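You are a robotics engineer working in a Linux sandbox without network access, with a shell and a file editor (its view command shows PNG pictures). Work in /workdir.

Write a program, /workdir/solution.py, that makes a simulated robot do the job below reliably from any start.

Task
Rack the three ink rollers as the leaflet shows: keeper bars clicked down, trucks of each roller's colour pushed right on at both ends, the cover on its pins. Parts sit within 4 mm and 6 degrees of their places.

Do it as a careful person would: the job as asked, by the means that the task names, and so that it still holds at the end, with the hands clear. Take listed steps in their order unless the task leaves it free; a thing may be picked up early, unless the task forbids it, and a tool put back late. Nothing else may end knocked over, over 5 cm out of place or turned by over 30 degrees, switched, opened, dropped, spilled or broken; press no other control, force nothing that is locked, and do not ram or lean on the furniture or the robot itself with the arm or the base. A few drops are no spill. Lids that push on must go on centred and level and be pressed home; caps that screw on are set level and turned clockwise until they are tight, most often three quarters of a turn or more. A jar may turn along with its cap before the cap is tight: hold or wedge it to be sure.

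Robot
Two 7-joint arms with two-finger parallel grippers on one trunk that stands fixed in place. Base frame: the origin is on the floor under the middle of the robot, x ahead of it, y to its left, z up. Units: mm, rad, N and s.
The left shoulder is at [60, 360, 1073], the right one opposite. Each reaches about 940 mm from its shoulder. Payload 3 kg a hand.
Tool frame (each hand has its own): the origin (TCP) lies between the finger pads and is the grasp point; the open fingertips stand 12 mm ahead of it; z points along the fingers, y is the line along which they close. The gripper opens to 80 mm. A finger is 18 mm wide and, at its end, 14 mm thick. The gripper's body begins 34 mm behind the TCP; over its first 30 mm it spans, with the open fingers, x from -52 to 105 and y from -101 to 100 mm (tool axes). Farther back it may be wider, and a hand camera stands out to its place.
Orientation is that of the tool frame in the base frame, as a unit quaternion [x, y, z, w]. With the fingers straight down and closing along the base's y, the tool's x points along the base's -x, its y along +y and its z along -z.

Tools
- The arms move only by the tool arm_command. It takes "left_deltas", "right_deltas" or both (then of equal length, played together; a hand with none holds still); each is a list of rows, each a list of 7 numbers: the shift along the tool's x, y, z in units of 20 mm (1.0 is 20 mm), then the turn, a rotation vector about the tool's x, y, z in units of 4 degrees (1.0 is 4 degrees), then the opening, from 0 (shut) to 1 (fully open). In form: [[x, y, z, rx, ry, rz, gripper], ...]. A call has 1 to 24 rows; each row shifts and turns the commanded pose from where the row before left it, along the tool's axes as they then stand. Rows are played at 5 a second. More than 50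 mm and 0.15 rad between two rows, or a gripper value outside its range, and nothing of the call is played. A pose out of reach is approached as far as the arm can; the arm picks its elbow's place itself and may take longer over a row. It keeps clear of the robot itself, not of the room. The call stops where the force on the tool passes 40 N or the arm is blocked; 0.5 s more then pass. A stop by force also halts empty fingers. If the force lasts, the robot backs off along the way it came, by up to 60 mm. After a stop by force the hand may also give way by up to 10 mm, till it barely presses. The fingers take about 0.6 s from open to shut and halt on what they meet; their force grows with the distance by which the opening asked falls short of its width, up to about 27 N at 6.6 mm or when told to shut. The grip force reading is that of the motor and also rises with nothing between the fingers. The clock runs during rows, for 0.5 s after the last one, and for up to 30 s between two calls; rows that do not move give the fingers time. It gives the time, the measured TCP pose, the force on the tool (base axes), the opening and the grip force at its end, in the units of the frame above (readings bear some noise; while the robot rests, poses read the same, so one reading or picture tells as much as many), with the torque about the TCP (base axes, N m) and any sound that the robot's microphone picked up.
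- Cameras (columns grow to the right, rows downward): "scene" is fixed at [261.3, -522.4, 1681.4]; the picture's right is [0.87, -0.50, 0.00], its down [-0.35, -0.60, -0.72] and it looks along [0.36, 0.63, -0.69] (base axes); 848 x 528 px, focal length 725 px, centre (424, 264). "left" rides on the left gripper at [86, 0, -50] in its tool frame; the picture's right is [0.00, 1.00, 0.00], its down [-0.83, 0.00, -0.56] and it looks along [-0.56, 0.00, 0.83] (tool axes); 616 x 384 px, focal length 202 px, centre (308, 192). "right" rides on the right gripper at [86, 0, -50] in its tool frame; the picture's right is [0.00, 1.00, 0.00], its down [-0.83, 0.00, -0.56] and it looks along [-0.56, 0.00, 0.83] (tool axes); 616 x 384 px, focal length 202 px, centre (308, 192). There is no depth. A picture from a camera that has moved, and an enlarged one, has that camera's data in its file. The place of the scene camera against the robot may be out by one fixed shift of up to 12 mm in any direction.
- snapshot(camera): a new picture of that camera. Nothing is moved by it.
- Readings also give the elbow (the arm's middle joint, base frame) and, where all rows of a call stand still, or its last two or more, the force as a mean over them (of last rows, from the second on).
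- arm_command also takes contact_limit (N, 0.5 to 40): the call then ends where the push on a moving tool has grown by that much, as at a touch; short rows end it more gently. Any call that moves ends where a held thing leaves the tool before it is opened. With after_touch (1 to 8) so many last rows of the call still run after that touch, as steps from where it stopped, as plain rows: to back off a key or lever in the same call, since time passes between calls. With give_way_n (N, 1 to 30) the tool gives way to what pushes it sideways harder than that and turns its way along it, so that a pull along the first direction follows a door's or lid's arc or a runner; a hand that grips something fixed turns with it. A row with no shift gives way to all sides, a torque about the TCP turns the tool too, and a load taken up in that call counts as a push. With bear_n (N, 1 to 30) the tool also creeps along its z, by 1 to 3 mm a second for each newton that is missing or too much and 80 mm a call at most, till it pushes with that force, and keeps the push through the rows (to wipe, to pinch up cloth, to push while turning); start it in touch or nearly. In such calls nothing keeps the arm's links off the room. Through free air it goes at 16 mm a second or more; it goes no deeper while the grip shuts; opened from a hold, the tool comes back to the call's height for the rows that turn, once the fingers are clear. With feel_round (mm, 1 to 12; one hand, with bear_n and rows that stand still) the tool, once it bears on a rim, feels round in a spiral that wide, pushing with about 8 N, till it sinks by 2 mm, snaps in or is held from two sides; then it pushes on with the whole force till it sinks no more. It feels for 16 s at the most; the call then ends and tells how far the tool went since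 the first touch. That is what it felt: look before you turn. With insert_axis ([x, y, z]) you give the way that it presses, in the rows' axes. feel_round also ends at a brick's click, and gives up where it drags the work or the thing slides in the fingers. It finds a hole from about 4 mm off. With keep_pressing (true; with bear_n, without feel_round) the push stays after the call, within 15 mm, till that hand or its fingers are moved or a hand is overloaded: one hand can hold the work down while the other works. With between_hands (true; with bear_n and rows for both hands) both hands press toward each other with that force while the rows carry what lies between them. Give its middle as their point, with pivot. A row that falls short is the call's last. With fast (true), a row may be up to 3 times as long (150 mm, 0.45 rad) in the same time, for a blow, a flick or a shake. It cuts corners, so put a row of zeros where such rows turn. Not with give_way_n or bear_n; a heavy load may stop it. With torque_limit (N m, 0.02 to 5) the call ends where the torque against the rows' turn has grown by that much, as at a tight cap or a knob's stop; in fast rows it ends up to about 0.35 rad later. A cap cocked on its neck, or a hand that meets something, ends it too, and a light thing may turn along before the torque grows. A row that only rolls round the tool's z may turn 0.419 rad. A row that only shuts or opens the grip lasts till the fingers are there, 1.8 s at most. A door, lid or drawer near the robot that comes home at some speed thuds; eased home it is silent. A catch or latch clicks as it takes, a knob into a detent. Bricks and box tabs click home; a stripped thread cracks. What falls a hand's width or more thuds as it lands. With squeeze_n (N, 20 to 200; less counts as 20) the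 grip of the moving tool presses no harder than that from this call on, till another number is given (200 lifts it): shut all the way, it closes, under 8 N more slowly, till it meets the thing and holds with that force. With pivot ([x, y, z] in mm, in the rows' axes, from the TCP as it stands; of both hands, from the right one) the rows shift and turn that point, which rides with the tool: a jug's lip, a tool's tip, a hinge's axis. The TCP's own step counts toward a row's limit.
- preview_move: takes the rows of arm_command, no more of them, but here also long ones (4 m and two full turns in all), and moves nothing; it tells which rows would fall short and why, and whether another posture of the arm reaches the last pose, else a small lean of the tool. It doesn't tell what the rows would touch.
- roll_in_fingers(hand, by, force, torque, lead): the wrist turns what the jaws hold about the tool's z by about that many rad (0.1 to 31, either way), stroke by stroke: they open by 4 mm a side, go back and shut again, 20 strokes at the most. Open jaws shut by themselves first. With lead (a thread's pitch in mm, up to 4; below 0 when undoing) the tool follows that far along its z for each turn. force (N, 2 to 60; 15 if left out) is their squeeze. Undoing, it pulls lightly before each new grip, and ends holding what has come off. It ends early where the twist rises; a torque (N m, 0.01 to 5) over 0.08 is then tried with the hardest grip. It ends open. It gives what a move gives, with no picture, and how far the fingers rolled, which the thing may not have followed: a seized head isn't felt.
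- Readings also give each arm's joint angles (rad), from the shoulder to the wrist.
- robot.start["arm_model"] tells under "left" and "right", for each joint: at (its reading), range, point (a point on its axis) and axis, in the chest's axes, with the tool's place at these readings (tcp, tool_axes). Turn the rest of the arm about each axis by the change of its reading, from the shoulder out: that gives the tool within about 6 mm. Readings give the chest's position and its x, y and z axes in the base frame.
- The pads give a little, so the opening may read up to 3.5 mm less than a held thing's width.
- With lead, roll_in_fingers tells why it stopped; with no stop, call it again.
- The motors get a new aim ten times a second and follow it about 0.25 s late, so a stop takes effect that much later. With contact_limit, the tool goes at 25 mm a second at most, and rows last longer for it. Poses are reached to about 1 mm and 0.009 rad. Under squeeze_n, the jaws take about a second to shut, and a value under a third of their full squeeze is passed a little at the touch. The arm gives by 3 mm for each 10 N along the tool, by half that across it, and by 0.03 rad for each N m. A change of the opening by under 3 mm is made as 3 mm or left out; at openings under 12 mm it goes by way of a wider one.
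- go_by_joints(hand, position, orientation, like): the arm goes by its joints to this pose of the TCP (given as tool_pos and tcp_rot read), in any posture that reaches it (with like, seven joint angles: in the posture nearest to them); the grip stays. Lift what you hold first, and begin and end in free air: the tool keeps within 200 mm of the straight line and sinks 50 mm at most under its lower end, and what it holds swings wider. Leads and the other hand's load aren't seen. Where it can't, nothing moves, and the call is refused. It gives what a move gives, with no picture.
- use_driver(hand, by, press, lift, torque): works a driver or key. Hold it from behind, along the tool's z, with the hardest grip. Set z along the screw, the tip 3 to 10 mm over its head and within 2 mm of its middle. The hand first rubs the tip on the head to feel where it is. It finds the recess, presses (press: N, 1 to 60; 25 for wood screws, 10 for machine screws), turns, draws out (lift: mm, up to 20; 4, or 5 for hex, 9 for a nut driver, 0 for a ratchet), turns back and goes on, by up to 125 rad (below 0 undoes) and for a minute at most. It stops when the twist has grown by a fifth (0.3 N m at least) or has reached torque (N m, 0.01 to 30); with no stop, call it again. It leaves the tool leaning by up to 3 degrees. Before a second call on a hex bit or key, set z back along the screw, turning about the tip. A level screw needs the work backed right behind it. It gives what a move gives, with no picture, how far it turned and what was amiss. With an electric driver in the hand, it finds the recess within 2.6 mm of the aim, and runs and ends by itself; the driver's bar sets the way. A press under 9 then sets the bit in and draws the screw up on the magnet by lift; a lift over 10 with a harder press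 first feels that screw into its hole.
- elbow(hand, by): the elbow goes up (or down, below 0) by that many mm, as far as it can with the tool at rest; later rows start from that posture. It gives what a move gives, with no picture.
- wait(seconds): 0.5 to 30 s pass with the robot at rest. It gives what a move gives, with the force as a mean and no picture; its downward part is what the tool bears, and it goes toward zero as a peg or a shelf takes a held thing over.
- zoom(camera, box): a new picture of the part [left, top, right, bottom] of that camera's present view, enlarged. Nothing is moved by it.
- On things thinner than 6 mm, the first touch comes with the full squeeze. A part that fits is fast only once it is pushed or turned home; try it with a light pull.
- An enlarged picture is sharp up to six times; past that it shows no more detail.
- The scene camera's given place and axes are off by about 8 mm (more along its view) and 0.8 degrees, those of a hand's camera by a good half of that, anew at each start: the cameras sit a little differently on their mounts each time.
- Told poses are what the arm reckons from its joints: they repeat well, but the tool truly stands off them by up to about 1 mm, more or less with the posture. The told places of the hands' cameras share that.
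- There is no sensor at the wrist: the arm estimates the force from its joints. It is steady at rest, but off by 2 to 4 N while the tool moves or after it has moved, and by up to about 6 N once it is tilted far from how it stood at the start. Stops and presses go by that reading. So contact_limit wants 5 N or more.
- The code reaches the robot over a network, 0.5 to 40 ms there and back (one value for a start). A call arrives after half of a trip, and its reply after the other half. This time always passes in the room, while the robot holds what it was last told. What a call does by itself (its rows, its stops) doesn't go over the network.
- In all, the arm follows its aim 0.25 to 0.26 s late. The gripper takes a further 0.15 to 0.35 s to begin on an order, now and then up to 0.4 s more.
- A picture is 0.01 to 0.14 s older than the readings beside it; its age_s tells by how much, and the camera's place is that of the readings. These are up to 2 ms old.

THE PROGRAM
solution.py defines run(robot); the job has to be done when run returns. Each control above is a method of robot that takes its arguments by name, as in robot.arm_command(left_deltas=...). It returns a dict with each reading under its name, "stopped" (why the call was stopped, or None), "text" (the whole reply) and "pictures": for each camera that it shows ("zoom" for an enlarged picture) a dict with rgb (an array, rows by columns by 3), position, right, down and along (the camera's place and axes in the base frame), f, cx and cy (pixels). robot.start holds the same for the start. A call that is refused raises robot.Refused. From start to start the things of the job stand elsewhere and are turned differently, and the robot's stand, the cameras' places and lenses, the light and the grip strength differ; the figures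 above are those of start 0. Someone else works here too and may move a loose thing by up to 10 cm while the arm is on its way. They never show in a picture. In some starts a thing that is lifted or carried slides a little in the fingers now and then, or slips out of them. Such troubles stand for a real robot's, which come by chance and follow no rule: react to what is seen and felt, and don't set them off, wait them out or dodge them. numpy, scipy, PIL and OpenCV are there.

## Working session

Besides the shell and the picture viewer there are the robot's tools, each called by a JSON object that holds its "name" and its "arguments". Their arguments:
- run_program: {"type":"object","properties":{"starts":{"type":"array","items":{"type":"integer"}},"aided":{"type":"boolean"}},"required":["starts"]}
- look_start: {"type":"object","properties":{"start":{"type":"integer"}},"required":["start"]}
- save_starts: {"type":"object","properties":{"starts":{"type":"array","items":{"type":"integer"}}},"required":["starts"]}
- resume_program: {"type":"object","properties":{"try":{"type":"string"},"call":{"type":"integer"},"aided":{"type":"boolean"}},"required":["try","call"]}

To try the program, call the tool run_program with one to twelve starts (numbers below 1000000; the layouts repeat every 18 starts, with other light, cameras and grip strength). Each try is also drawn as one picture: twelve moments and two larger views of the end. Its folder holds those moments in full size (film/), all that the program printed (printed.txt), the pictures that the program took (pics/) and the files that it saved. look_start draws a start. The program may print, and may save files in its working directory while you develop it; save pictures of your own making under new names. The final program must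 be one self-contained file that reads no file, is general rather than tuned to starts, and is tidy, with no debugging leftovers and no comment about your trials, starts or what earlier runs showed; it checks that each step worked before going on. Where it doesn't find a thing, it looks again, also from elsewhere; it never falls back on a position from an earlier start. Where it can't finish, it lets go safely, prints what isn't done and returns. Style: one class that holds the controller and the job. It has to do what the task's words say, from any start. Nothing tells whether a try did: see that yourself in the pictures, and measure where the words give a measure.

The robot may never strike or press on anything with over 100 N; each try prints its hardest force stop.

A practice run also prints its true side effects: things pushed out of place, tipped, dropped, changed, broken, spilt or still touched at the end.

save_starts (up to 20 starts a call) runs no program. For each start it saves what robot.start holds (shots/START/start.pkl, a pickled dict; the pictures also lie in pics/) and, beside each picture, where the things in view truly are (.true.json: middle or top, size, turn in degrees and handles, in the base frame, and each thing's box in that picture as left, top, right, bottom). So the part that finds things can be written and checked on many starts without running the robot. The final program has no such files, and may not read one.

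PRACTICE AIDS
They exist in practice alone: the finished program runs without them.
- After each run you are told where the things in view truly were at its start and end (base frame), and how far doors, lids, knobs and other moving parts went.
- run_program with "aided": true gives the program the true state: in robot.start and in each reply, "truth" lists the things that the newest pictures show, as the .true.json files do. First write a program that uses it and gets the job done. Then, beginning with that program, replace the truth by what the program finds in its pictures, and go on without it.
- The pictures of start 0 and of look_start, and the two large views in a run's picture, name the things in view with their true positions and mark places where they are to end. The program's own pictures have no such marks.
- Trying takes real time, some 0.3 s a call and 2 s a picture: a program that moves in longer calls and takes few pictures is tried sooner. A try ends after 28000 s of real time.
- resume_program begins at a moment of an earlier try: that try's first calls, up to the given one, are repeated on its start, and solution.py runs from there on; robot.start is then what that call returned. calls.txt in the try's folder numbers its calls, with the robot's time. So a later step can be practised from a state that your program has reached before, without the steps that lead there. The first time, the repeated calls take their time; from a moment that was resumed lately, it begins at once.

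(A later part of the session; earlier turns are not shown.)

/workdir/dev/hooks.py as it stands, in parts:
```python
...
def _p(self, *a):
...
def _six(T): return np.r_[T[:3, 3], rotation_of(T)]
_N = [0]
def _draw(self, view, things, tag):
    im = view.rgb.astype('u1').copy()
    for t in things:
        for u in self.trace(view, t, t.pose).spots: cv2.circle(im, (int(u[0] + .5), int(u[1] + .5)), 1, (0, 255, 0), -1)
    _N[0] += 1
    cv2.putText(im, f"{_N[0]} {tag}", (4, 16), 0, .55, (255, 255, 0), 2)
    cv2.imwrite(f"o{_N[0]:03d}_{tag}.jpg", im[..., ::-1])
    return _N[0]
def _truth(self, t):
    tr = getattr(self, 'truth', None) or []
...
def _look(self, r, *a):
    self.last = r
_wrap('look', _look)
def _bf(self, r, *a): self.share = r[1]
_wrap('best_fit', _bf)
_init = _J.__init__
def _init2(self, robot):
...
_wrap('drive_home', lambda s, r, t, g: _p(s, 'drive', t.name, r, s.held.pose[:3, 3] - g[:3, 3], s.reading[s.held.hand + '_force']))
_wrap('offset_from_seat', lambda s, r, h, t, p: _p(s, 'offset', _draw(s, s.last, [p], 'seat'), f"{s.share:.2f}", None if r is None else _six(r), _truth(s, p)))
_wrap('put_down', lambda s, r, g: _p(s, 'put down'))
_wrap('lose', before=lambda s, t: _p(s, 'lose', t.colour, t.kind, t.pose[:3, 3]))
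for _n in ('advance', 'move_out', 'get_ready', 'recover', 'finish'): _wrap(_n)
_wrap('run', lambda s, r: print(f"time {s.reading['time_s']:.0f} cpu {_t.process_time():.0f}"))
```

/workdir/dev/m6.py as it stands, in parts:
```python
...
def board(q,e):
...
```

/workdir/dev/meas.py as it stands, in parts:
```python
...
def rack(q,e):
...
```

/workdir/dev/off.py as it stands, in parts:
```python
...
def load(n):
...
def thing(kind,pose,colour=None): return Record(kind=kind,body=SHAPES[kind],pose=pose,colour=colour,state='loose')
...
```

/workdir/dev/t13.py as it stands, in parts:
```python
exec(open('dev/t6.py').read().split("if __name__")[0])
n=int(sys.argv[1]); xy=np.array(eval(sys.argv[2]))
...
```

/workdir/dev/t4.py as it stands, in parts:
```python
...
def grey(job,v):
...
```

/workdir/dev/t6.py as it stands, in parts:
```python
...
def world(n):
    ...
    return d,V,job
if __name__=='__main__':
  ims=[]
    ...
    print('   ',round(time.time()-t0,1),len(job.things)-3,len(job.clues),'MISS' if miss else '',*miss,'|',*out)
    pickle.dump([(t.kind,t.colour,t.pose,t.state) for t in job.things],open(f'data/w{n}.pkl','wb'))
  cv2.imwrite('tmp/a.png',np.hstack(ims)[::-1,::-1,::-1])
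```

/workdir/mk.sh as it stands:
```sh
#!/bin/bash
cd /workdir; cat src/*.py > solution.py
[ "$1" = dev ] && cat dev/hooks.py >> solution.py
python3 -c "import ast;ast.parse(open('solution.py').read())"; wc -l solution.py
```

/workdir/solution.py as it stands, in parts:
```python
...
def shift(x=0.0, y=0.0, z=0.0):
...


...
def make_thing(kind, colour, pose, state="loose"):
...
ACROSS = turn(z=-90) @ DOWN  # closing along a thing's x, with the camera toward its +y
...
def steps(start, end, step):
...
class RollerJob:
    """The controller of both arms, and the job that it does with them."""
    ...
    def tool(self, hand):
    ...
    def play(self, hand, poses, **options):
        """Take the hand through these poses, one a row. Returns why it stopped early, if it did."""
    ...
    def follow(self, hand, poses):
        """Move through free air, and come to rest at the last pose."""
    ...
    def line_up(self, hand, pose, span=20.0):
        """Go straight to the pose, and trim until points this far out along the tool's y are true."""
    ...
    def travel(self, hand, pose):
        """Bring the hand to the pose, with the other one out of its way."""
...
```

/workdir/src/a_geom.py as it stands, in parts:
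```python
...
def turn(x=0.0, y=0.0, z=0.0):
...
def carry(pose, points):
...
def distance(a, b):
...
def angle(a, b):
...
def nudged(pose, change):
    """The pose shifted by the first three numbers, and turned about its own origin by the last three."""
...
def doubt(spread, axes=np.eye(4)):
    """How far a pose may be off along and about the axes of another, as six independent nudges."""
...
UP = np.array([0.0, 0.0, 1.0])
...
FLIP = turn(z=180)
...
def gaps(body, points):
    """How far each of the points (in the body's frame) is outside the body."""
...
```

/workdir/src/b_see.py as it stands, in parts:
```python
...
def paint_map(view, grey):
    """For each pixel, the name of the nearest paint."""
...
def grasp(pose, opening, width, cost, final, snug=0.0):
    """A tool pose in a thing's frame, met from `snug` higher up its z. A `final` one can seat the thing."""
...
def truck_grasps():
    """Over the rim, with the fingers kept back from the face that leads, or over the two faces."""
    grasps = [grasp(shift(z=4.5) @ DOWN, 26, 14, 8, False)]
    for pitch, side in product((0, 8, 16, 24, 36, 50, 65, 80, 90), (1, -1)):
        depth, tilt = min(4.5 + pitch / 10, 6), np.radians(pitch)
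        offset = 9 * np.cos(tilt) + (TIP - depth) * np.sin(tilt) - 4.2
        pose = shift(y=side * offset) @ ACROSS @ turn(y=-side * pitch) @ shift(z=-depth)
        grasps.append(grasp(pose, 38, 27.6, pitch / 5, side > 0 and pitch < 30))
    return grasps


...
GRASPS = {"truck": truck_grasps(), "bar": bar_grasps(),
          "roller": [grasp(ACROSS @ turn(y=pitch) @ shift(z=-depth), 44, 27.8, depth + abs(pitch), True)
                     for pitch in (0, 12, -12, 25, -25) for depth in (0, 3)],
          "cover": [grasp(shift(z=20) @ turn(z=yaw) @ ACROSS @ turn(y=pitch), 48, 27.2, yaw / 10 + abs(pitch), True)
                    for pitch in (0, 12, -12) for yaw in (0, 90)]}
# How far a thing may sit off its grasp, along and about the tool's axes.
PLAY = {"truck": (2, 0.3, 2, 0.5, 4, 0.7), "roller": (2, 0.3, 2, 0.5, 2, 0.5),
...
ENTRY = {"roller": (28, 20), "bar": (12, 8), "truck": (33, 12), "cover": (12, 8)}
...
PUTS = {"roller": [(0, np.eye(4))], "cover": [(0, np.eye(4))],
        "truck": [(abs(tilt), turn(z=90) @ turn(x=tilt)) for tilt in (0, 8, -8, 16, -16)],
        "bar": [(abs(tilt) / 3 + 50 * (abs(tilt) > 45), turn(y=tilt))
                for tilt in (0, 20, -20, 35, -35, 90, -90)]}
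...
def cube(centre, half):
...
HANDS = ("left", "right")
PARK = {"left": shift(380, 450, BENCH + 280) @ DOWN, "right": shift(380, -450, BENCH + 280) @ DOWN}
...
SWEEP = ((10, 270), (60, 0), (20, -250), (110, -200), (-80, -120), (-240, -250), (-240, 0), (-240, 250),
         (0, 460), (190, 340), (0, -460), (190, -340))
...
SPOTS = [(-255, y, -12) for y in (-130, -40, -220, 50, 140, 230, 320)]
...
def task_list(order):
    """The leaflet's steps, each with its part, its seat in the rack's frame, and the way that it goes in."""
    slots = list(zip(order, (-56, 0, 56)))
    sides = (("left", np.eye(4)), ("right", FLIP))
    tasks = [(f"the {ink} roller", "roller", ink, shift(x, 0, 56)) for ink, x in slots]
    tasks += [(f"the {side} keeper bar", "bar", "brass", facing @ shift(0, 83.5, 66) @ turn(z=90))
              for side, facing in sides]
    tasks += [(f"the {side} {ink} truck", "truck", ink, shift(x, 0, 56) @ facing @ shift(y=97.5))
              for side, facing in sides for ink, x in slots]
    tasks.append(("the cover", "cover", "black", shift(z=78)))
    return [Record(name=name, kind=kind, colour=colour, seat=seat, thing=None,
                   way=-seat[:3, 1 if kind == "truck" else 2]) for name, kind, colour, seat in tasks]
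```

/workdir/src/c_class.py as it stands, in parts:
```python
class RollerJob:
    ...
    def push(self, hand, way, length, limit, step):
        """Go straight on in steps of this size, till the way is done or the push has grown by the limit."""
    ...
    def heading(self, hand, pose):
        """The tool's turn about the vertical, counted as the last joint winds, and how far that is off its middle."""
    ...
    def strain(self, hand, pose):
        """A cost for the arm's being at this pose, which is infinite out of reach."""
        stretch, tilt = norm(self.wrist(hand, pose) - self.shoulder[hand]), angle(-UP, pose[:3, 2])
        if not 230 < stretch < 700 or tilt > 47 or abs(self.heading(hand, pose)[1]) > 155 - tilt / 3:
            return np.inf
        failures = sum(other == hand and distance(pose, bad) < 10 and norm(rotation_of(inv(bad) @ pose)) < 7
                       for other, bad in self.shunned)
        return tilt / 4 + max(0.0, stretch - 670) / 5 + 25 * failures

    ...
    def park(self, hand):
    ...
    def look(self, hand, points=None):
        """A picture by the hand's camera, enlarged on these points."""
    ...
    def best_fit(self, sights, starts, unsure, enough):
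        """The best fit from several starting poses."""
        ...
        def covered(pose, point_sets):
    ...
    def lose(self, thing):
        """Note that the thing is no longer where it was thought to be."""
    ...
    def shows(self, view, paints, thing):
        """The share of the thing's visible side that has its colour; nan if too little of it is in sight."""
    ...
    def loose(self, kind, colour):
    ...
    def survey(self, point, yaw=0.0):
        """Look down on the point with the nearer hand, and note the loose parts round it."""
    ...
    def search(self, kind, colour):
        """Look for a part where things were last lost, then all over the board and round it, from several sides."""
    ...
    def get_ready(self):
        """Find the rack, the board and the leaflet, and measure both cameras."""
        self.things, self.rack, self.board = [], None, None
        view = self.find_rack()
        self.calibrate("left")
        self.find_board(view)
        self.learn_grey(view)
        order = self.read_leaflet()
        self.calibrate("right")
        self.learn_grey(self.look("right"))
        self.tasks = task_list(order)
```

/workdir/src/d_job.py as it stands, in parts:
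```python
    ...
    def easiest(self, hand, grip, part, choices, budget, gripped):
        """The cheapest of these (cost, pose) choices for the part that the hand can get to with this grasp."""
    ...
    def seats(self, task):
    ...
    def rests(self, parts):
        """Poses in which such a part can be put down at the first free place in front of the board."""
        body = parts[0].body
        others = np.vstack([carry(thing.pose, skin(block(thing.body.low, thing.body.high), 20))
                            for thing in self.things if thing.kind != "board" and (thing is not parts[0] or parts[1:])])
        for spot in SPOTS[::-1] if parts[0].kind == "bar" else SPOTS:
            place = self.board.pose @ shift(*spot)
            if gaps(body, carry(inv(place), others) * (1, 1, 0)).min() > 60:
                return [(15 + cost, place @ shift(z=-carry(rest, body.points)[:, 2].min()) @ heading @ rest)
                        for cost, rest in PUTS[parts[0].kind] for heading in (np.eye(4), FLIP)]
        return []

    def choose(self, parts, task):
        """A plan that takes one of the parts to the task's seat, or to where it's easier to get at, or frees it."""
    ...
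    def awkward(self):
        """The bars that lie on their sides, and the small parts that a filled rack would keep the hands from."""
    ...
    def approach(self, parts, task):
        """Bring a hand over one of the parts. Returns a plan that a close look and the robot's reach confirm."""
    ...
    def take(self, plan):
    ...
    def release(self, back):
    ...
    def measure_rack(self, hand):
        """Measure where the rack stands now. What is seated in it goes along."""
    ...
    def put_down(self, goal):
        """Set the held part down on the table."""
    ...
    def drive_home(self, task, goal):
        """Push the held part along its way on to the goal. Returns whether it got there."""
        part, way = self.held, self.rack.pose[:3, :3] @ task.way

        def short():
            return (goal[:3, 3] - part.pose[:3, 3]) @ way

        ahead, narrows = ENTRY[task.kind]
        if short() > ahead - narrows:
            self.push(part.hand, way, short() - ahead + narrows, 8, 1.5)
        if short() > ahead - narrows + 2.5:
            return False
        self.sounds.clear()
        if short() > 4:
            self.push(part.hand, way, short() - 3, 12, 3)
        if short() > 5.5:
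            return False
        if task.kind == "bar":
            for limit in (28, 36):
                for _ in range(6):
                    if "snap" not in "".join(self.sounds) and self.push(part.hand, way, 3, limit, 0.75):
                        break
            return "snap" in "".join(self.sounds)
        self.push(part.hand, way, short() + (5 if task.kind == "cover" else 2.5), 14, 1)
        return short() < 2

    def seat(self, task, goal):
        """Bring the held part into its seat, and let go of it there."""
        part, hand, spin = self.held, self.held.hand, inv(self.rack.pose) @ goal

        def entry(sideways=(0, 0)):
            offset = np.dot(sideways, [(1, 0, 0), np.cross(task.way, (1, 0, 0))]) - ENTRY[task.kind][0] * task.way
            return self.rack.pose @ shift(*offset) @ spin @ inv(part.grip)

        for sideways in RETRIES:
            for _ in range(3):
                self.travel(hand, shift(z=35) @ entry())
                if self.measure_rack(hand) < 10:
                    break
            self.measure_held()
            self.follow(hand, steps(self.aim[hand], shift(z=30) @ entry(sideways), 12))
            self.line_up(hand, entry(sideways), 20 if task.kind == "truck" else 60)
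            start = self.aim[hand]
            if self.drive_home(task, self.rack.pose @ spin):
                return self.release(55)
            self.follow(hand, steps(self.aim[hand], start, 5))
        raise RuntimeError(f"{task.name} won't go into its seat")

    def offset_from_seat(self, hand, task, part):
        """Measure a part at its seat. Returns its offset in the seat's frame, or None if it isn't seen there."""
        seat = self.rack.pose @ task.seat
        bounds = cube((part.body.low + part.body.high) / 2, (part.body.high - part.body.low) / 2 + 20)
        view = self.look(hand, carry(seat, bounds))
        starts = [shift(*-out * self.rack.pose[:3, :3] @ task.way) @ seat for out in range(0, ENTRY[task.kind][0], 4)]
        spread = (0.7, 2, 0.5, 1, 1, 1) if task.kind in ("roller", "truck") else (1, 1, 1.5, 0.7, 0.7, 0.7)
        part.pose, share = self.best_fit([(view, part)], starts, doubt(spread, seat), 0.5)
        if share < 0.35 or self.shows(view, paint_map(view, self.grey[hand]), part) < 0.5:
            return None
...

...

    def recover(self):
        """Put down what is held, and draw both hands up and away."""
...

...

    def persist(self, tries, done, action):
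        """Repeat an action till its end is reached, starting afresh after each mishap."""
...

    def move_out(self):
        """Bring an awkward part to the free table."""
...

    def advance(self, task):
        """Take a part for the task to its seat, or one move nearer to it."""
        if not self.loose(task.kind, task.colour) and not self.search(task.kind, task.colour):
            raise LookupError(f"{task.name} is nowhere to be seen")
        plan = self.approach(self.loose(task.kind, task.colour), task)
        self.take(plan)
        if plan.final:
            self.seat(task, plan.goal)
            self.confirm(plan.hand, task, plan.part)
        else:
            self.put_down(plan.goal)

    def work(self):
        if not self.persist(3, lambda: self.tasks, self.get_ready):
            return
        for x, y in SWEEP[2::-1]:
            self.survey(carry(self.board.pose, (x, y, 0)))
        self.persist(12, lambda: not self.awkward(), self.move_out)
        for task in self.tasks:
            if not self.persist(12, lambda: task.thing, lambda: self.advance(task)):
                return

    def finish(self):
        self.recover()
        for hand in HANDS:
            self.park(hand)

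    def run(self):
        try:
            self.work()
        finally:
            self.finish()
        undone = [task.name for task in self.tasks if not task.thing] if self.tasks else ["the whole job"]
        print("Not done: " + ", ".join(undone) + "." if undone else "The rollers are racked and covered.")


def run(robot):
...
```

View /workdir/tmp/a.png

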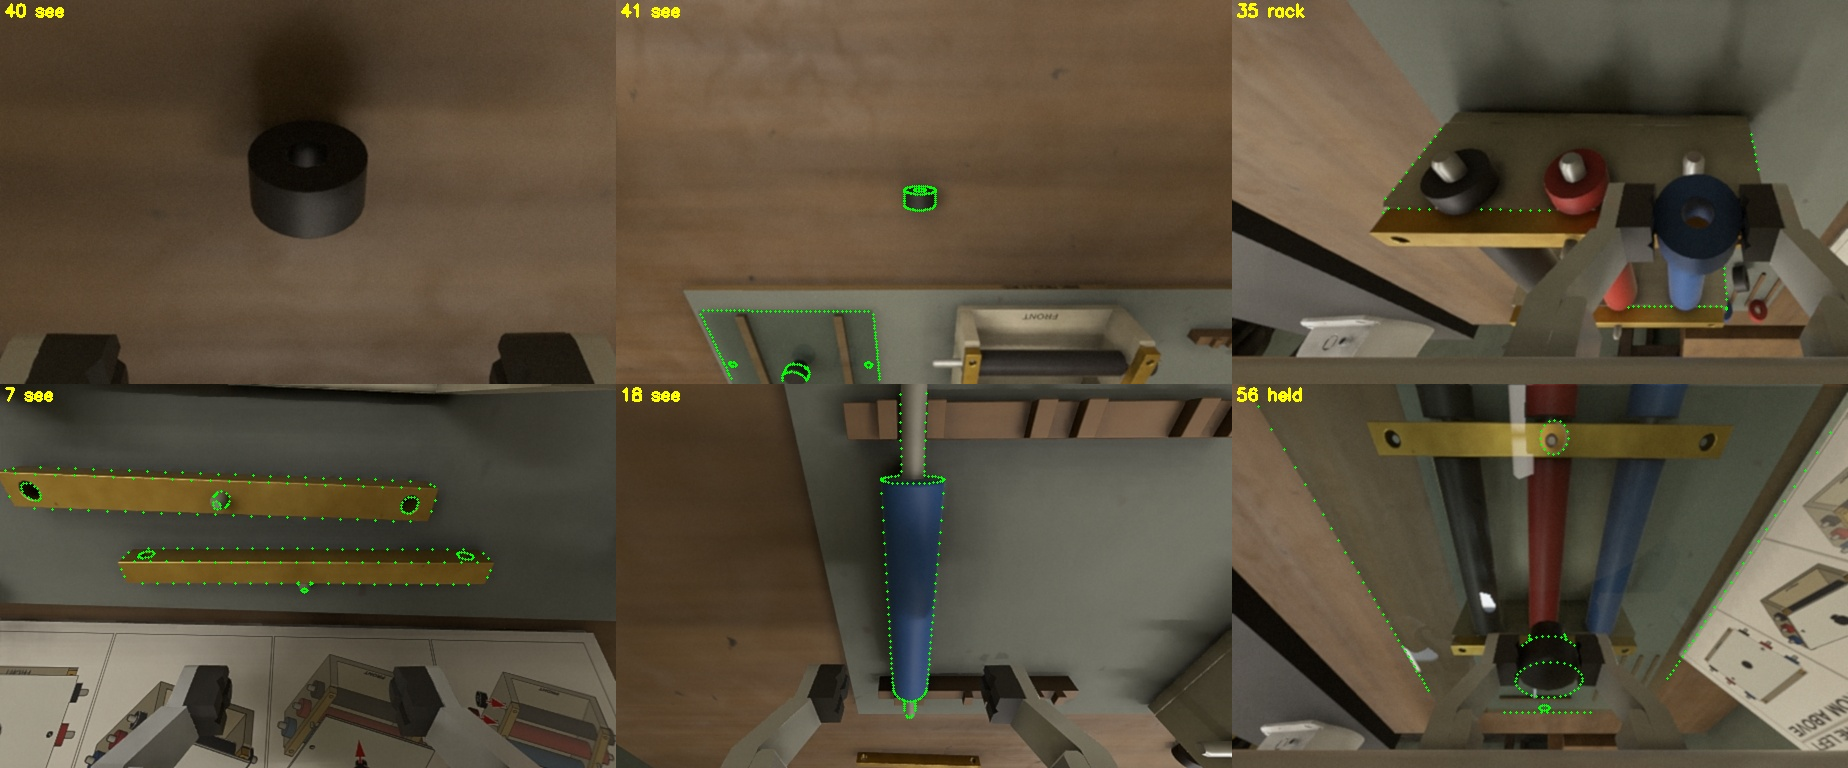

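```bash
cd /workdir && ./mk.sh && cat >> solution.py <<'E'

def run(robot):
    job = RollerJob(robot)
    job.rack = make_thing("rack", "pale", shift(602, 210, 752), "fixed")
    def show():
        r = robot.zoom(camera="left", box=[0, 0, 616, 384])
        print([(t["name"], t["centre"]) for t in r.get("truth", []) if "roller" in t["name"] and "board" not in t["name"]])
    for x, limit in ((0, 10), (56, 16)):
        job.opening["left"] = 14.0
        at = job.rack.pose @ shift(x, 125, 56) @ ACROSS
        job.travel("left", shift(z=40) @ at)
        job.line_up("left", at)
        for i in range(16):
            stop = job.play("left", [shift(y=-1) @ job.aim["left"]] * 3)
            f = job.reading["left_force"]
            print(round(job.tool("left")[1, 3] - 210 - 16, 1), f, job.reading.get("heard"), stop)
            if f[1] > limit: break
        job.follow("left", steps(job.aim["left"], at, 5))
        job.follow("left", steps(job.aim["left"], shift(z=90) @ at, 15))
        show()
E
```

```text
1363 solution.py
```

{"name": "resume_program", "arguments": {"try": "016_start19", "call": 367, "aided": true}}

```text
start 19: the program ran to its end; ended at 622 s after 51 calls; force stops 0; side effects: none; picture: runs/017_start19/film.png
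truly, at the start (base frame, mm): black ink roller middle [647.0, 484.0, 773.0], turned 0.0 degrees; black roller truck middle [726.0, 33.0, 766.0], turned 26.0 degrees; black roller truck middle [774.0, -65.0, 766.0], turned -90.0 degrees; red ink roller middle [647.0, 424.0, 773.0], turned 0.0 degrees; red roller truck middle [721.0, -65.0, 766.0], turned -90.0 degrees; red roller truck middle [774.0, -115.0, 766.0], turned -90.0 degrees; blue ink roller middle [647.0, 544.0, 773.0], turned 0.0 degrees; blue roller truck middle [721.0, -115.0, 766.0], turned -90.0 degrees; blue roller truck middle [775.0, 30.0, 766.0], turned 31.0 degrees; dust cover middle [592.0, -70.0, 774.0], turned -90.0 degrees; keeper bar middle [732.0, 210.0, 762.0], turned 0.0 degrees; keeper bar middle [777.0, 210.0, 762.0], turned 0.0 degrees; roller rack middle [602.0, 210.0, 789.0], turned -90.0 degrees
truly, at the end (base frame, mm): black ink roller middle [546.0, 211.0, 808.0], turned -90.0 degrees; black roller truck middle [545.0, 112.0, 807.0], turned 89.0 degrees; black roller truck middle [546.0, 310.0, 807.0], turned 90.0 degrees; red ink roller middle [602.0, 211.0, 808.0], turned -90.0 degrees; red roller truck middle [602.0, 308.0, 807.0], turned -90.0 degrees; red roller truck middle [602.0, 112.0, 807.0], turned -90.0 degrees; blue ink roller middle [658.0, 212.0, 808.0], turned -90.0 degrees; blue roller truck middle [659.0, 113.0, 807.0], turned -90.0 degrees; blue roller truck middle [658.0, 308.0, 807.0], turned -90.0 degrees; dust cover middle [592.0, -70.0, 774.0], turned -90.0 degrees; keeper bar middle [602.0, 293.0, 829.0], turned -90.0 degrees; keeper bar middle [602.0, 126.0, 829.0], turned -90.0 degrees; roller rack middle [602.0, 210.0, 789.0], turned -90.0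 degrees; roller board middle [647.0, 210.0, 757.0], turned -90.0 degrees; roller leaflet middle [927.0, 210.0, 873.0], turned -90.0 degrees
108.7 [-0.7, 0.5, -2.6] None None
107.8 [-0.8, 1.2, -1.8] None None
106.1 [-1.3, 1.4, -1.2] None None
105.1 [-0.4, 2.0, 0.8] None None
104.1 [-1.7, 1.7, -0.9] None None
102.8 [-0.2, -0.5, -1.4] None None
102.0 [0.1, 1.4, 0.2] None None
100.9 [1.1, 1.7, -0.8] None None
99.9 [0.6, 2.0, -0.7] None None
98.7 [1.5, 2.4, 0.1] None None
97.6 [1.6, 2.0, -0.2] None None
97.0 [1.1, 2.1, -1.2] None None
97.0 [0.9, 4.2, -0.3] None None
96.9 [1.7, 6.6, -0.5] None None
96.9 [1.6, 6.6, -0.5] None None
96.9 [0.9, 8.5, -0.1] None None
[('black ink roller', [546.0, 211.0, 808.0]), ('black roller truck', [545.0, 112.0, 807.0]), ('black roller truck', [546.0, 310.0, 807.0]), ('red ink roller', [602.0, 211.0, 808.0]), ('red roller truck', [602.0, 308.0, 807.0]), ('red roller truck', [602.0, 112.0, 807.0]), ('blue ink roller', [658.0, 212.0, 808.0]), ('blue roller truck', [659.0, 113.0, 807.0]), ('blue roller truck', [658.0, 311.0, 807.0]), ('roller rack', [602.0, 210.0, 789.0]), ('roller leaflet', [927.0, 210.0, 873.0])]
107.8 [-0.6, 0.8, -0.5] None None
106.7 [-3.2, 0.4, -0.2] None None
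105.6 [-0.3, 1.9, -1.6] None None
104.6 [-0.2, 1.8, -1.6] None None
103.6 [1.8, 2.4, -1.8] None None
102.4 [1.5, 0.7, -1.7] None None
101.5 [2.1, 0.8, -1.0] None None
100.7 [1.4, 1.7, -0.8] None None
100.3 [2.0, 1.5, -0.6] None None
99.1 [-0.2, -0.1, -0.3] None None
97.8 [-0.9, 1.7, -0.3] None None
96.9 [-0.7, 2.1, 0.1] None None
96.8 [-0.3, 3.3, 0.6] None None
96.8 [0.1, 5.0, 0.5] None None
96.8 [-1.2, 6.8, 1.1] None None
96.7 [-2.4, 8.6, 1.4] None None
[('black ink roller', [546.0, 211.0, 808.0]), ('black roller truck', [545.0, 112.0, 807.0]), ('black roller truck', [546.0, 310.0, 807.0]), ('red ink roller', [602.0, 211.0, 808.0]), ('red roller truck', [602.0, 308.0, 807.0]), ('red roller truck', [602.0, 112.0, 807.0]), ('blue ink roller', [658.0, 212.0, 808.0]), ('blue roller truck', [659.0, 113.0, 807.0]), ('blue roller truck', [658.0, 308.0, 807.0]), ('roller rack', [602.0, 210.0, 789.0]), ('roller leaflet', [927.0, 210.0, 873.0])]
```

```bash
cd /workdir; cut -c1-200 runs/016_start18/log.txt | sed -n 1,62p
```

```text
[4s cpu1] rack [649.7 215.7 750.5  -0.    0.2  -0.1] err[-2.2  5.7 -1. ]
[15s cpu1] cal left [-3.6  2.2 -0.9 -0.2 -0.4 -0. ] [652.3 210.3 752.1   0.    0.   -0.1] err[0.3 0.3 0.6]
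[22s cpu1] leaflet ['black', 'red', 'blue'] 1.0
[34s cpu1] cal right [ 4.   1.4  4.6  0.2  0.5 -0. ] [652.8 209.1 751.1   0.    0.   -0.1] err[ 0.8 -0.9 -0.4]
[38s cpu3] see 1 black cover [  -9.8 -279.7   10.1] err[ 0.6 -0.5  1.3]; black truck [ 118.9 -225.4   15.1] err[ 0.4 -1.4  0.2]; black truck [ 172.  -275.1   14.8] err[ 0.4 -1.2 -0.1]; red truck [ 119
[47s cpu3] see 2 brass bar [129.9   1.3   0.4] err[0.6 0.3 0. ]; brass bar [158.1  37.    7.3] err[ 0.5  0.3 -0.5];
[50s cpu4] see 3 black roller [ 44.5 275.3  21.2] err[ 0.6  0.4 -0.7]; red roller [ 44.2 215.4  21.5] err[ 0.3  0.5 -0.4]; blue roller [ 44.3 335.2  21.2] err[ 0.5  0.3 -0.7];
[50s cpu6] plan blue truck left stage cost 37.2 g5 [826.   58.4 771.2] yaw 25 tilt 19 [434.3  80.  759.8] yaw -0 tilt 16
[57s cpu7] see 4 blue truck [ 180.5 -146.9   15.1] err[ 0.1 -0.   0.2];
[57s cpu7] plan black truck right stage cost 25.4 g1 [770.8 -21.3 770.5] yaw 91 tilt 8 [437.2  80.  758.6] yaw -0 tilt 0
[66s cpu8] see 5 black truck [ 119.3 -225.2   14.1] err[ 0.8 -1.2 -0.8];
[66s cpu8] plan black truck right stage cost 23.5 g1 [771.2 -21.  769.7] yaw 90 tilt 8 [437.2  80.  758.6] yaw -0 tilt 0
[80s cpu8] pinched 26.7
[89s cpu8] held 6 0.97 [ 0.1 -0.  -0.7  0.   0.5  0.2] err[ 0.5 -0.8 -0.2]
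[96s cpu8] put down
[98s cpu10] plan brass bar left stage cost 107.0 g11 [831.9 246.6 766. ] yaw 2 tilt 0 [464.2 529.9 754.6] yaw -0 tilt 0
[108s cpu11] see 7 brass bar [157.6  36.8   7.3] err[-0.1  0.1 -0.5];
[108s cpu11] plan brass bar left stage cost 105.3 g11 [831.3 246.4 766.1] yaw 2 tilt 1 [464.2 529.9 754.6] yaw -0 tilt 0
[119s cpu11] pinched 5.1
[121s cpu11]    ! stopped in row 24 (left hand): the held thing left the tool; the commanded pose is now the measured one thud
[126s cpu11] lose brass bar [443.2 529.8 784.4]
[126s cpu11] RAISE put_down the bar slipped out of the fingers
[128s cpu13] plan black truck right stage cost 35.2 g0 [823.2 -66.  770.2] yaw -1 tilt 16 [442.3 169.9 758.6] yaw 90 tilt 0
[136s cpu13] see 8 black truck [ 169.9 -274.6   15.3] err[-1.6 -0.7  0.4];
[136s cpu14] plan black truck right stage cost 34.6 g0 [821.1 -65.7 770.8] yaw -0 tilt 16 [442.3 169.9 758.6] yaw 90 tilt 0
[145s cpu14] pinched 14.1
[153s cpu14] held 9 0.98 [-2.4  0.   1.5 -0.2  0.  -0.2] err[ 0.4 -0.5 -1.1]
[155s cpu14]    ! stopped in row 9 (right hand): the force on the tool changed by as much as was asked; the commanded pose now lies on the row's line, as far along as the tool got None
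[160s cpu14] put down
[163s cpu16] lose blue truck [833.1  62.  766.2]
[163s cpu16] RAISE choose there is no clear way to take the truck
[169s cpu19] plan black roller left final cost 1.6 g0 [697.6 484.4 772.3] yaw -0 tilt 0 [596.8 209.2 807.1] yaw -90 tilt 0
[176s cpu19] see 10 black roller [ 43.9 275.4  21.1] err[ 0.   0.5 -0.8];
[176s cpu19] plan black roller left final cost 0.5 g0 [697.  484.5 772.2] yaw -0 tilt 0 [596.8 209.2 807.1] yaw -90 tilt 0
[185s cpu19] pinched 27.3
[191s cpu19] rack 11 0.90 moved 1.6 err[0.4 0.3 0.6]
[191s cpu19] held 12 0.74 [ 0.4  0.2  0.3 -0.  -1.   0.3] err[ 0.2 -0.2  0.4]
[201s cpu19] drive the black roller True [-0.   0.1  0.3] [0.0, -2.3, 4.9]
[204s cpu19] offset 13 0.71 [-0.1  0.5 -0.9 -0.5  0.   0.2] err[ 0.3 -0.1 -0.8]
[206s cpu19] plan red roller left final cost 4.5 g0 [697.3 424.5 772.6] yaw -0 tilt 0 [652.4 210.3 808.1] yaw -90 tilt 8
[210s cpu20] see 14 red roller [ 44.4 214.5  20.7] err[ 0.2  0.7 -0.2];
[210s cpu20] plan red roller left final cost 2.3 g0 [697.2 424.7 772.8] yaw -0 tilt 0 [652.4 210.3 808.1] yaw -90 tilt 8
[222s cpu20] pinched 27.3
[229s cpu20] rack 15 0.91 moved 0.4 err[0.4 0.1 0.3]
[229s cpu20] held 16 0.71 [-0.2  0.  -1.2 -0.  -2.   0.3] err[ 0.3 -0.3  0.6]
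[240s cpu20] drive the red roller True [-0.1  0.3  1. ] [-2.2, -1.4, 6.5]
[244s cpu20] offset 17 0.78 [-0.8  0.5 -0.2 -0.3  0.   0.1] err[ 0.6  0.6 -0.4]
[245s cpu20] plan blue roller left final cost 4.8 g0 [697.5 544.3 772.3] yaw -180 tilt 0 [708.4 210.  807.8] yaw -90 tilt 8
[250s cpu20] lose black truck [441.4 170.5 753.2]
[250s cpu20] see 18 blue roller [ 43.7 334.5  20.8] err[-0.1  0.5 -0.4];
[250s cpu20] plan blue roller left final cost 2.3 g0 [696.9 544.5 772.6] yaw -180 tilt 0 [708.4 210.  807.8] yaw -90 tilt 8
[263s cpu20] pinched 27.3
[270s cpu20] rack 19 0.91 moved 0.2 err[0.4 0.3 0.4]
[270s cpu20] held 20 0.76 [ 0.4 -0.  -1.3 -0.  -1.8  0.1] err[0.1 0.  1.3]
[285s cpu20] drive the blue roller True [0.2 0.5 1.6] [-0.7, -1.4, 6.8]
[289s cpu21] offset 21 0.82 [-0.3  0.3 -0.7 -0.4 -0.  -0.2] err[ 0.   0.5 -0.8]
[290s cpu21] plan brass bar left final cost 2.1 g0 [782.5 210.3 775.5] yaw -180 tilt 0 [652.6 293.8 841.9] yaw 90 tilt 0
[295s cpu21] see 22 brass bar [129.7  -0.   -0.5] err[ 0.1  0.  -0. ];
[295s cpu21] plan brass bar left final cost 0.2 g0 [782.1 210.  775.5] yaw -180 tilt 0 [652.6 293.8 841.9] yaw 90 tilt 0
[304s cpu21] pinched 5.1
[320s cpu21] rack 23 0.89 moved 0.7 err[-0.3  0.2  0.3]
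[320s cpu21] held 24 0.84 [-0.8 -0.1  2.2 -0.2  1.6  0. ] err[ 0.5  0.6 -0.7]
```

```bash
cd /workdir && cp -r src src_v1 && python3 - <<'E'
import re
def sub(f, a, b):
    s = open(f).read(); assert s.count(a) == 1, (f, a, s.count(a)); open(f, 'w').write(s.replace(a, b))
B, C, D = 'src/b_see.py', 'src/c_class.py', 'src/d_job.py'
sub(B, "product((0, 8, 16, 24, 36, 50, 65, 80, 90), (1, -1))", "product((0, 8, 16, 24, 30, 36, 43, 50, 65, 80, 90), (1, -1))")
sub(B, "# How far a thing may sit off its grasp,", "ASTRIDE = grasp(shift(y=32) @ ACROSS, 16, 0, 0, False)  # beyond a seated truck, a finger on each side of its shaft\n# How far a thing may sit off its grasp,")
sub(B, "seat=seat, thing=None,\n                   way", "seat=seat, thing=None, done=False,\n                   way")
sub(C, "230 < stretch < 700", "230 < stretch < 710")
sub(D, '''        """Poses in which such a part can be put down at the first free place in front of the board."""
        body = parts[0].body
''', '''        """Poses in which such a part can be put down at the free places in front of the board, with their costs."""
        body, poses = parts[0].body, []
''')
sub(D, '''        for spot in SPOTS[::-1] if parts[0].kind == "bar" else SPOTS:
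            place = self.board.pose @ shift(*spot)
            if gaps(body, carry(inv(place), others) * (1, 1, 0)).min() > 60:
                return [(15 + cost, place @ shift(z=-carry(rest, body.points)[:, 2].min()) @ heading @ rest)
                        for cost, rest in PUTS[parts[0].kind] for heading in (np.eye(4), FLIP)]
        return []
''', '''        for rank, spot in enumerate(SPOTS[::-1] if parts[0].kind == "bar" else SPOTS):
            place = self.board.pose @ shift(*spot)
            if gaps(body, carry(inv(place), others) * (1, 1, 0)).min() > 60:
                poses += [(15 + cost + rank, place @ shift(z=-carry(rest, body.points)[:, 2].min()) @ heading @ rest)
                          for cost, rest in PUTS[parts[0].kind] for heading in (np.eye(4), FLIP)]
        return poses
''')
sub(D, '''        if short() > 5.5:
            return False
        if task.kind == "bar":''', '''        if short() > 5.5 or task.kind == "truck":
            return short() <= 5.5
        if task.kind == "bar":''')
sub(D, '''        self.push(part.hand, way, short() + (5 if task.kind == "cover" else 2.5), 14, 1)
        return short() < 2
''', '''        self.push(part.hand, way, short() + (5 if task.kind == "cover" else 2.5), 14, 1)
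        return short() < 3.5
''')
sub(D, '''                return self.release(55)
''', '''                self.release(55)
                part.state, task.thing = "seated", part
                return
''')
s = open(D).read()
a, b = s.index("    def offset_from_seat"), s.index("    def recover")
s = s[:a] + '''    def over_rack(self, hand, pose_of):
        """Bring the hand to a pose that depends on the rack's, and measure the rack from there."""
        for _ in range(3):
            self.travel(hand, pose_of())
            if self.measure_rack(hand) < 10:
                break

    def press_on(self, task):
        """Push a truck along its shaft, right up to the rack's wall."""
        options = [(*self.easiest(hand, ASTRIDE, task.thing, self.seats(task), np.inf, True), hand) for hand in HANDS]
        cost, pose, hand = min(options, key=lambda option: option[0])
        if pose is None:
            raise RuntimeError(f"there is no clear way to {task.name}")
        beyond = inv(self.rack.pose) @ pose @ ASTRIDE.pose
        task.thing.hand, self.opening[hand] = hand, 60.0
        self.over_rack(hand, lambda: shift(z=35) @ self.rack.pose @ beyond)
        self.opening[hand] = ASTRIDE.opening
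        self.line_up(hand, self.rack.pose @ beyond)
        self.push(hand, self.rack.pose[:3, :3] @ task.way, 20, 8, 1.5)
        self.follow(hand, steps(self.aim[hand], self.rack.pose @ beyond, 6))
        self.opening[hand] = 60.0
        self.follow(hand, steps(self.aim[hand], shift(z=35) @ self.aim[hand], 12))

    def offset_from_seat(self, task):
        """Measure a part at its seat. Returns its offset in the seat's frame, or None if it isn't seen there."""
        part, seat = task.thing, self.rack.pose @ task.seat
        bounds = cube((part.body.low + part.body.high) / 2, (part.body.high - part.body.low) / 2 + 20)
        view = self.look(part.hand, carry(seat, bounds))
        starts = [shift(*-out * self.rack.pose[:3, :3] @ task.way) @ seat for out in range(0, ENTRY[task.kind][0], 4)]
        spread = (0.7, 2, 0.5, 1, 1, 1) if task.kind in ("roller", "truck") else (1, 1, 1.5, 0.7, 0.7, 0.7)
        part.pose, share = self.best_fit([(view, part)], starts, doubt(spread, seat), 0.5)
        if share < 0.35 or self.shows(view, paint_map(view, self.grey[part.hand]), part) < 0.5:
            return None
        return inv(seat) @ part.pose

    def confirm(self, task):
        """See that the part is in its seat. If it isn't, it counts as loose again."""
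        for _ in range(2 if task.kind == "truck" else 1):
            if task.kind == "truck":
                self.press_on(task)
            offset = self.offset_from_seat(task)
            if offset is not None and norm(offset[:3, 3]) < 3 and angle(offset[:3, 1], (0, 1, 0)) < 4.5:
                task.thing.pose, task.done = self.rack.pose @ task.seat, True
                return
        self.lose(task.thing)
        task.thing = None
        raise RuntimeError(f"{task.name} isn't in its seat")

''' + s[b:]
a, b = s.index("    def advance"), s.index("def run(robot)")
s = s[:a] + '''    def advance(self, task):
        """Take a part for the task to its seat, or one move nearer to it."""
        if not task.thing:
            if not self.loose(task.kind, task.colour) and not self.search(task.kind, task.colour):
                raise LookupError(f"{task.name} is nowhere to be seen")
            plan = self.approach(self.loose(task.kind, task.colour), task)
            self.take(plan)
            if not plan.final:
                return self.put_down(plan.goal)
            self.seat(task, plan.goal)
        self.confirm(task)

    def work(self):
        if not self.persist(3, lambda: self.tasks, self.get_ready):
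            return
        self.persist(12, lambda: not self.awkward(), self.move_out)
        # A truck that goes on at the right can draw its roller along, so those at the left are pressed on again.
        left_trucks = [task for task in self.tasks if task.kind == "truck" and task.seat[1, 3] > 0]
        for task in self.tasks[:-1] + left_trucks + self.tasks[-1:]:
            task.done = False
            if not self.persist(12, lambda: task.done, lambda: self.advance(task)):
                return

    def parked(self):
        return not self.held and all(distance(self.tool(hand), PARK[hand]) < 20 for hand in HANDS)

    def run(self):
        try:
            self.work()
        finally:
            self.persist(3, self.parked, lambda: [self.park(hand) for hand in HANDS])
        undone = [task.name for task in self.tasks if not task.done] if self.tasks else ["the whole job"]
        print("Not done: " + ", ".join(undone) + "." if undone else "The rollers are racked and covered.")


''' + s[b:]
open(D, 'w').write(s)
sub(D, '''            for _ in range(3):
                self.travel(hand, shift(z=35) @ entry())
                if self.measure_rack(hand) < 10:
                    break
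''', '''            self.over_rack(hand, lambda: shift(z=35) @ entry())
''')
sub(C, '''        self.tasks = task_list(order)
''', '''        self.tasks = task_list(order)
''')
sub(D, '''        self.persist(12, lambda: not self.awkward(), self.move_out)
''', '''        for x, y in SWEEP[2::-1]:
            self.attempt(lambda: self.survey(carry(self.board.pose, (x, y, 0))))
        self.persist(12, lambda: not self.awkward(), self.move_out)
''')
s = open(D).read()
a, b = s.index("    def persist"), s.index("    def move_out")
s = s[:a] + '''    def attempt(self, action):
        """Do an action from a safe start, and report what goes wrong in it."""
        try:
            self.recover()
            action()
        except (RuntimeError, self.robot.Refused) as trouble:
            print(f"Setback: {trouble}.")

    def persist(self, tries, done, action):
        """Repeat an action till its end is reached. Returns whether it is."""
        for _ in range(tries):
            if done():
                break
            self.attempt(action)
        return done()

''' + s[b:]
s = s.replace('''                raise LookupError(f"{task.name} is nowhere to be seen")''', '''                raise LookupError(f"{task.name} is nowhere to be seen")''')
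s = s.replace('''            self.work()
        finally:''', '''            self.work()
        except LookupError as missing:
            print(f"Giving up: {missing}.")
        finally:''')
open(D, 'w').write(s)

H = 'dev/hooks.py'
sub(H, "lambda s, r, h, t, p: _p(s, 'offset', _draw(s, s.last, [p], 'seat'), f\"{s.share:.2f}\", None if r is None else _six(r), _truth(s, p))",
    "lambda s, r, t: _p(s, 'offset', _draw(s, s.last, [t.thing], 'seat'), f\"{s.share:.2f}\", None if r is None else _six(r), _truth(s, t.thing))")
sub(H, "('advance', 'move_out', 'get_ready', 'recover', 'finish')", "('advance', 'move_out', 'get_ready', 'recover', 'press_on', 'survey')")
sub(H, '''    self.last = r
''', '''    self.last = r
    import pickle
    v = Record(**{k: x for k, x in vars(r).items() if k not in ('rgb', 'tones')}, png=cv2.imencode('.png', r.rgb.astype('u1'))[1])
    self.dump = pickle.dumps((v, {k: x for k, x in vars(self).items() if k not in ('robot', 'reading', 'last', 'dump')}))
''')
sub(H, '''    return _N[0]
''', '''    import zlib
    open(f"s{_N[0]:03d}_{tag}.pkl", 'wb').write(zlib.compress(self.dump, 1))
    return _N[0]
''')
E
./mk.sh dev; cat dev/off.py; V=-v python3 dev/t11.py 18 35 21 24 25 34
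```

```text
1468 solution.py
import pickle,sys,time,glob
exec(''.join(open(f).read() for f in sorted(glob.glob('/workdir/src/*.py'))))
np.set_printoptions(precision=2,suppress=True,linewidth=200)
def load(n):
    d=pickle.load(open(f'/workdir/data/{n}.pkl','rb'))
    V={k:make_view(v,v['hand'],v['tool'],v['gap']) for k,v in d['views'].items()}
    return d,V
def thing(kind,pose,colour=None): return Record(kind=kind,body=SHAPES[kind],pose=pose,colour=colour,state='loose')
def six(T): return np.r_[T[:3,3],rotation_of(T)]
def draw(job,pairs,cols=3,s=1.0):
    ims={}
    for v,t in pairs:
        im=ims.setdefault(id(v),cv2.resize(v.rgb.astype('u1'),None,fx=s,fy=s))
        for u in job.trace(v,t,t.pose).spots: cv2.circle(im,(int((u[0]+.5)*s),int((u[1]+.5)*s)),1,(0,255,0),-1)
    ims=list(ims.values())
    while len(ims)%cols:ims.append(ims[0]*0)
    cv2.imwrite('/workdir/tmp/a.png',np.vstack([np.hstack(ims[i:i+cols]) for i in range(0,len(ims),cols)])[...,::-1])
CAL=pickle.load(open('/workdir/data/cal.pkl','rb'))
def setup(n):
    d,V=load(n); job=RollerJob.__new__(RollerJob); job.mount=dict(CAL[n]); job.things=[]; return d,V,job
import os;DEBUG=os.environ.get('D')
18 18.3 UNDONE brass bar l S c107 g11 t0/0; brass bar l S c99 g11 t0/0; brass bar l S c99 g11 t0/0; brass bar l S c99 g11 t0/0; brass bar l S c99 g11 t0/0; brass bar l S c99 g11 t0/0; black roller l F c3 g0 t0/0; red roller l F c3 g0 t0/8; blue roller l F c3 g0 t0/8; brass bar l F c5 g0 t0/0; brass bar l S c99 g11 t0/0; brass bar l S c99 g11 t0/0; brass bar l S c99 g11 t0/0; black truck l F c17 g3 t11/8; red truck r S c23 g1 t9/0; red truck l F c7 g1 t0/0; blue truck r S c22 g1 t0/0; blue truck l F c7 g1 t0/0; black truck r F c20 g3 t10/8; red truck r F c17 g1 t8/0; blue truck l S c35 g3 t12/8; blue truck r F c14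 g3 t8/11; black cover l F c4 g0 t0/0;
35 20.4 UNDONE brass bar l S c101 g11 t0/0; brass bar l S c99 g11 t0/0; brass bar l S c99 g11 t0/0; brass bar l S c99 g11 t0/0; brass bar l S c99 g11 t0/0; brass bar l S c99 g11 t0/0; black roller l F c1 g0 t0/0; red roller l F c3 g0 t0/8; blue roller l F c3 g0 t0/8; brass bar l S c102 g11 t0/0; brass bar l S c100 g11 t0/0; brass bar l S c102 g11 t0/0; brass bar l S c100 g11 t0/0; brass bar l S c102 g11 t0/0; brass bar l S c100 g11 t0/0; black truck r S c19 g2 t0/0; black truck l F c6 g1 t0/0; red truck l F c19 g1 t9/0; blue truck l F c13 g1 t1/0; black truck r F c8 g1 t0/0; red truck r F c11 g1 t0/0; blue truck r F c8 g1 t0/0; black cover r F c3 g0 t0/0;
21 18.0  black truck r S c38 g0 t25/0; brass bar l S c103 g10 t0/0; brass bar l S c99 g19 t0/0; brass bar l S c45 g8 t10/45; | black roller l F c1 g0 t0/0; red roller l F c3 g0 t0/8; blue roller l F c3 g0 t0/8; brass bar l F c1 g0 t0/0; brass bar l F c5 g0 t0/0; black truck l F c7 g1 t0/0; red truck r S c20 g1 t3/0; red truck l F c7 g1 t0/0; blue truck r S c22 g1 t1/0; blue truck l F c7 g1 t0/0; black truck r F c10 g3 t5/8; red truck r F c9 g1 t1/0; blue truck l S c29 g0 t16/0; blue truck r F c7 g1 t0/0; black cover r F c3 g0 t0/0;
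24 12.8  red truck r S c21 g1 t1/0; black truck r S c22 g1 t2/0; | black roller l F c2 g0 t0/0; red roller l F c3 g0 t0/8; blue roller l F c3 g0 t0/8; brass bar l F c5 g0 t0/0; brass bar l F c7 g0 t0/0; black truck l F c7 g1 t0/0; red truck l F c7 g1 t0/0; blue truck r S c19 g1 t0/0; blue truck l F c7 g1 t0/0; black truck r F c9 g1 t2/0; red truck r F c10 g1 t2/0; blue truck r F c16 g3 t10/8; black cover r F c3 g0 t0/0;
25 8.0  brass bar l S c48 g8 t10/45; | black roller l F c1 g0 t0/0; red roller l F c3 g0 t0/8; blue roller l F c3 g0 t0/8; brass bar l F c1 g0 t0/0; brass bar l F c5 g0 t0/0; black truck r S c34 g3 t11/8; black truck l F c7 g1 t0/0; red truck l F c16 g3 t9/8; blue truck r S c21 g1 t0/0; blue truck l F c7 g1 t0/0; black truck r S c38 g0 t16/0; black truck r F c7 g1 t0/0; red truck r F c17 g3 t10/8; blue truck l S c35 g0 t25/0; blue truck r F c14 g3 t8/11; black cover l F c4 g0 t0/0;
34 10.7  brass bar l S c101 g19 t0/0; brass bar l S c44 g8 t10/45; | black roller l F c2 g0 t0/0; red roller l F c3 g0 t0/8; blue roller l F c3 g0 t0/8; brass bar l F c1 g0 t0/0; brass bar l F c12 g0 t0/0; black truck l F c19 g1 t8/0; red truck r S c24 g1 t8/0; red truck l F c7 g1 t0/0; blue truck l F c18 g3 t10/8; black truck r F c21 g3 t10/8; red truck r F c24 g5 t15/16; blue truck r F c15 g3 t7/11; black cover l F c4 g0 t0/0;
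```

```bash
cd /workdir && cat > dev/ed.py <<'E'
A, B, C, D, H = 'src/a_geom.py', 'src/b_see.py', 'src/c_class.py', 'src/d_job.py', 'dev/hooks.py'
def sub(f, a, b):
    s = open(f).read(); assert s.count(a) == 1, (f, a, s.count(a)); open(f, 'w').write(s.replace(a, b))
def between(f, a, b, new):
    s = open(f).read(); i = s.index(a); j = s.index(b, i); open(f, 'w').write(s[:i] + new + s[j:])
E
python3 - <<'E'
exec(open('dev/ed.py').read())
between(B, "# The ways to put a thing down", "\n\ndef spun", '''# The ways to put a thing down on the table, each with its cost. A tilted thing drops on to its foot when let go.
# A bar that has to stay on its side doesn't point its pin away from the robot: from there it can't be righted.
PUTS = {"roller": [(0, turn(z=yaw)) for yaw in (0, 90, 180, 270)],
        "cover": [(0, turn(z=yaw)) for yaw in (0, 180)],
        "truck": [(abs(tilt), turn(z=yaw) @ turn(x=tilt)) for tilt in (0, 8, -8, 16, -16) for yaw in (90, 270)],
        "bar": [(abs(tilt) / 3, turn(z=yaw) @ turn(y=tilt)) for tilt in (0, 20, -20, 35, -35) for yaw in (0, 90, 180, 270)]
        + [(70 + abs(yaw) / 9, turn(z=yaw) @ turn(y=-90) @ end) for yaw in (0, 90, -90) for end in (np.eye(4), FLIP)]}
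''')
between(D, "        for rank, spot in enumerate(SPOTS", "        return poses", '''        for rank, spot in enumerate(SPOTS[::-1] if parts[0].kind == "bar" else SPOTS):
            for cost, rest in PUTS[parts[0].kind]:
                points = carry(rest, body.points)
                place = self.board.pose @ shift(*spot) @ shift(z=-points[:, 2].min())
                if (np.abs(carry(inv(place), others)) - np.abs(points).max(0))[:, :2].max(1).min() > 55:
                    poses.append((15 + cost + rank, place @ rest))
''')
E
cat > dev/t11.py <<'E'
exec(open('dev/t6.py').read().split("if __name__")[0])
noise=float(os.environ.get('N',0)); rng=np.random.default_rng(int(os.environ.get('S',0)))
for n in map(int,sys.argv[1:] or range(18,36)):
    d,V,job=world(n); job.things=[job.rack,job.board]+[make_thing(*w) for w in pickle.load(open(f'data/w{n}.pkl','rb'))[2:]]
    for t in job.things[3:]: t.pose=nudged(t.pose,noise*rng.normal(size=6)*[1,1,.5,0,0,2 if t.kind=='truck' else .3])
    out=[];t0=time.time()
    def do(parts,task):
        try: r=job.choose(parts,task)
        except RuntimeError as e: out.append('FAIL '+parts[0].colour+' '+parts[0].kind); return None
        tl=[p@r.grasp.pose for p in(r.start,r.goal)]
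        if r.cost>30 or '-v' in os.environ.get('V',''): out.append(f"{r.part.colour} {r.part.kind} {r.hand[0]} {'F' if r.final else 'S'} c{r.cost:.0f} g{[g is r.grasp for g in GRASPS[r.part.kind]].index(True)} t{angle(-UP,tl[0][:3,2]):.0f}/{angle(-UP,tl[1][:3,2]):.0f} y{job.heading(r.hand,tl[0])[0]:.0f}/{job.heading(r.hand,tl[1])[0]:.0f};")
        r.part.pose=r.goal
        if r.part.kind=='bar' and r.goal[2,2]>.7 and not r.final: r.part.pose=shift(*r.goal[:2,3],740)@turn(z=np.degrees(np.arctan2(r.goal[1,1],r.goal[0,1]))-90)
        if r.final:
            r.part.state='seated'; task.thing=r.part
            if task.kind=='truck' and min(job.easiest(h,ASTRIDE,r.part,job.seats(task),np.inf,True)[0] for h in HANDS)>14: out.append('ASTRIDE?')
        return r
    for _ in range(8):
        A=job.awkward()
        if not A: out.append('|'); break
        do(A[:1],None)
    for task in job.tasks:
        for _ in range(4):
            if not task.thing and job.loose(task.kind,task.colour): do(job.loose(task.kind,task.colour),task)
    print(n,round(time.time()-t0,1),'UNDONE' if not all(t.thing for t in job.tasks) else '',*out,flush=True)
E
export OMP_NUM_THREADS=1; python3 dev/t11.py $(seq 18 26) > tmp/o1 & python3 dev/t11.py $(seq 27 35) > tmp/o2; wait; cat tmp/o1 tmp/o2
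```

```text
18 10.1  brass bar l S c98 g11 t0/0 y2/-180; brass bar l S c44 g8 t10/45 y0/0; | blue truck l S c35 g3 t12/8 y24/0;
19 6.4  | black truck r S c31 g0 t3/0 y115/90;
20 7.2  |
21 14.2  black truck r S c38 g0 t25/0 y103/90; brass bar l S c93 g10 t0/0 y6/0; brass bar l S c45 g8 t10/45 y0/0; |
22 11.3  brass bar l S c92 g11 t0/0 y3/-179; brass bar l S c44 g8 t10/45 y1/-89; |
23 6.1  |
24 12.2  |
25 8.0  brass bar l S c48 g8 t10/45 y-17/0; | black truck r S c34 g3 t11/8 y90/0; black truck r S c38 g0 t16/0 y33/90; blue truck l S c35 g0 t25/0 y9/-90;
26 7.5  | blue truck l S c30 g0 t8/0 y-196/-90;
27 6.5  |
28 5.9  |
29 11.0  brass bar l S c96 g19 t0/0 y-88/90; brass bar l S c44 g8 t10/45 y0/0; |
30 6.1  |
31 12.6  brass bar l S c93 g10 t0/0 y-6/0; brass bar l S c44 g8 t10/45 y0/0; |
32 6.1  |
33 6.6  |
34 10.4  brass bar l S c91 g19 t0/0 y-101/90; brass bar l S c44 g8 t10/45 y-0/-0; |
35 19.5  brass bar l S c92 g11 t0/0 y1/-180; brass bar l S c89 g10 t0/0 y0/0; brass bar l S c44 g8 t10/45 y0/0; brass bar l S c105 g9 t10/10 y6/-180; brass bar l S c48 g8 t10/45 y0/-180; |
```

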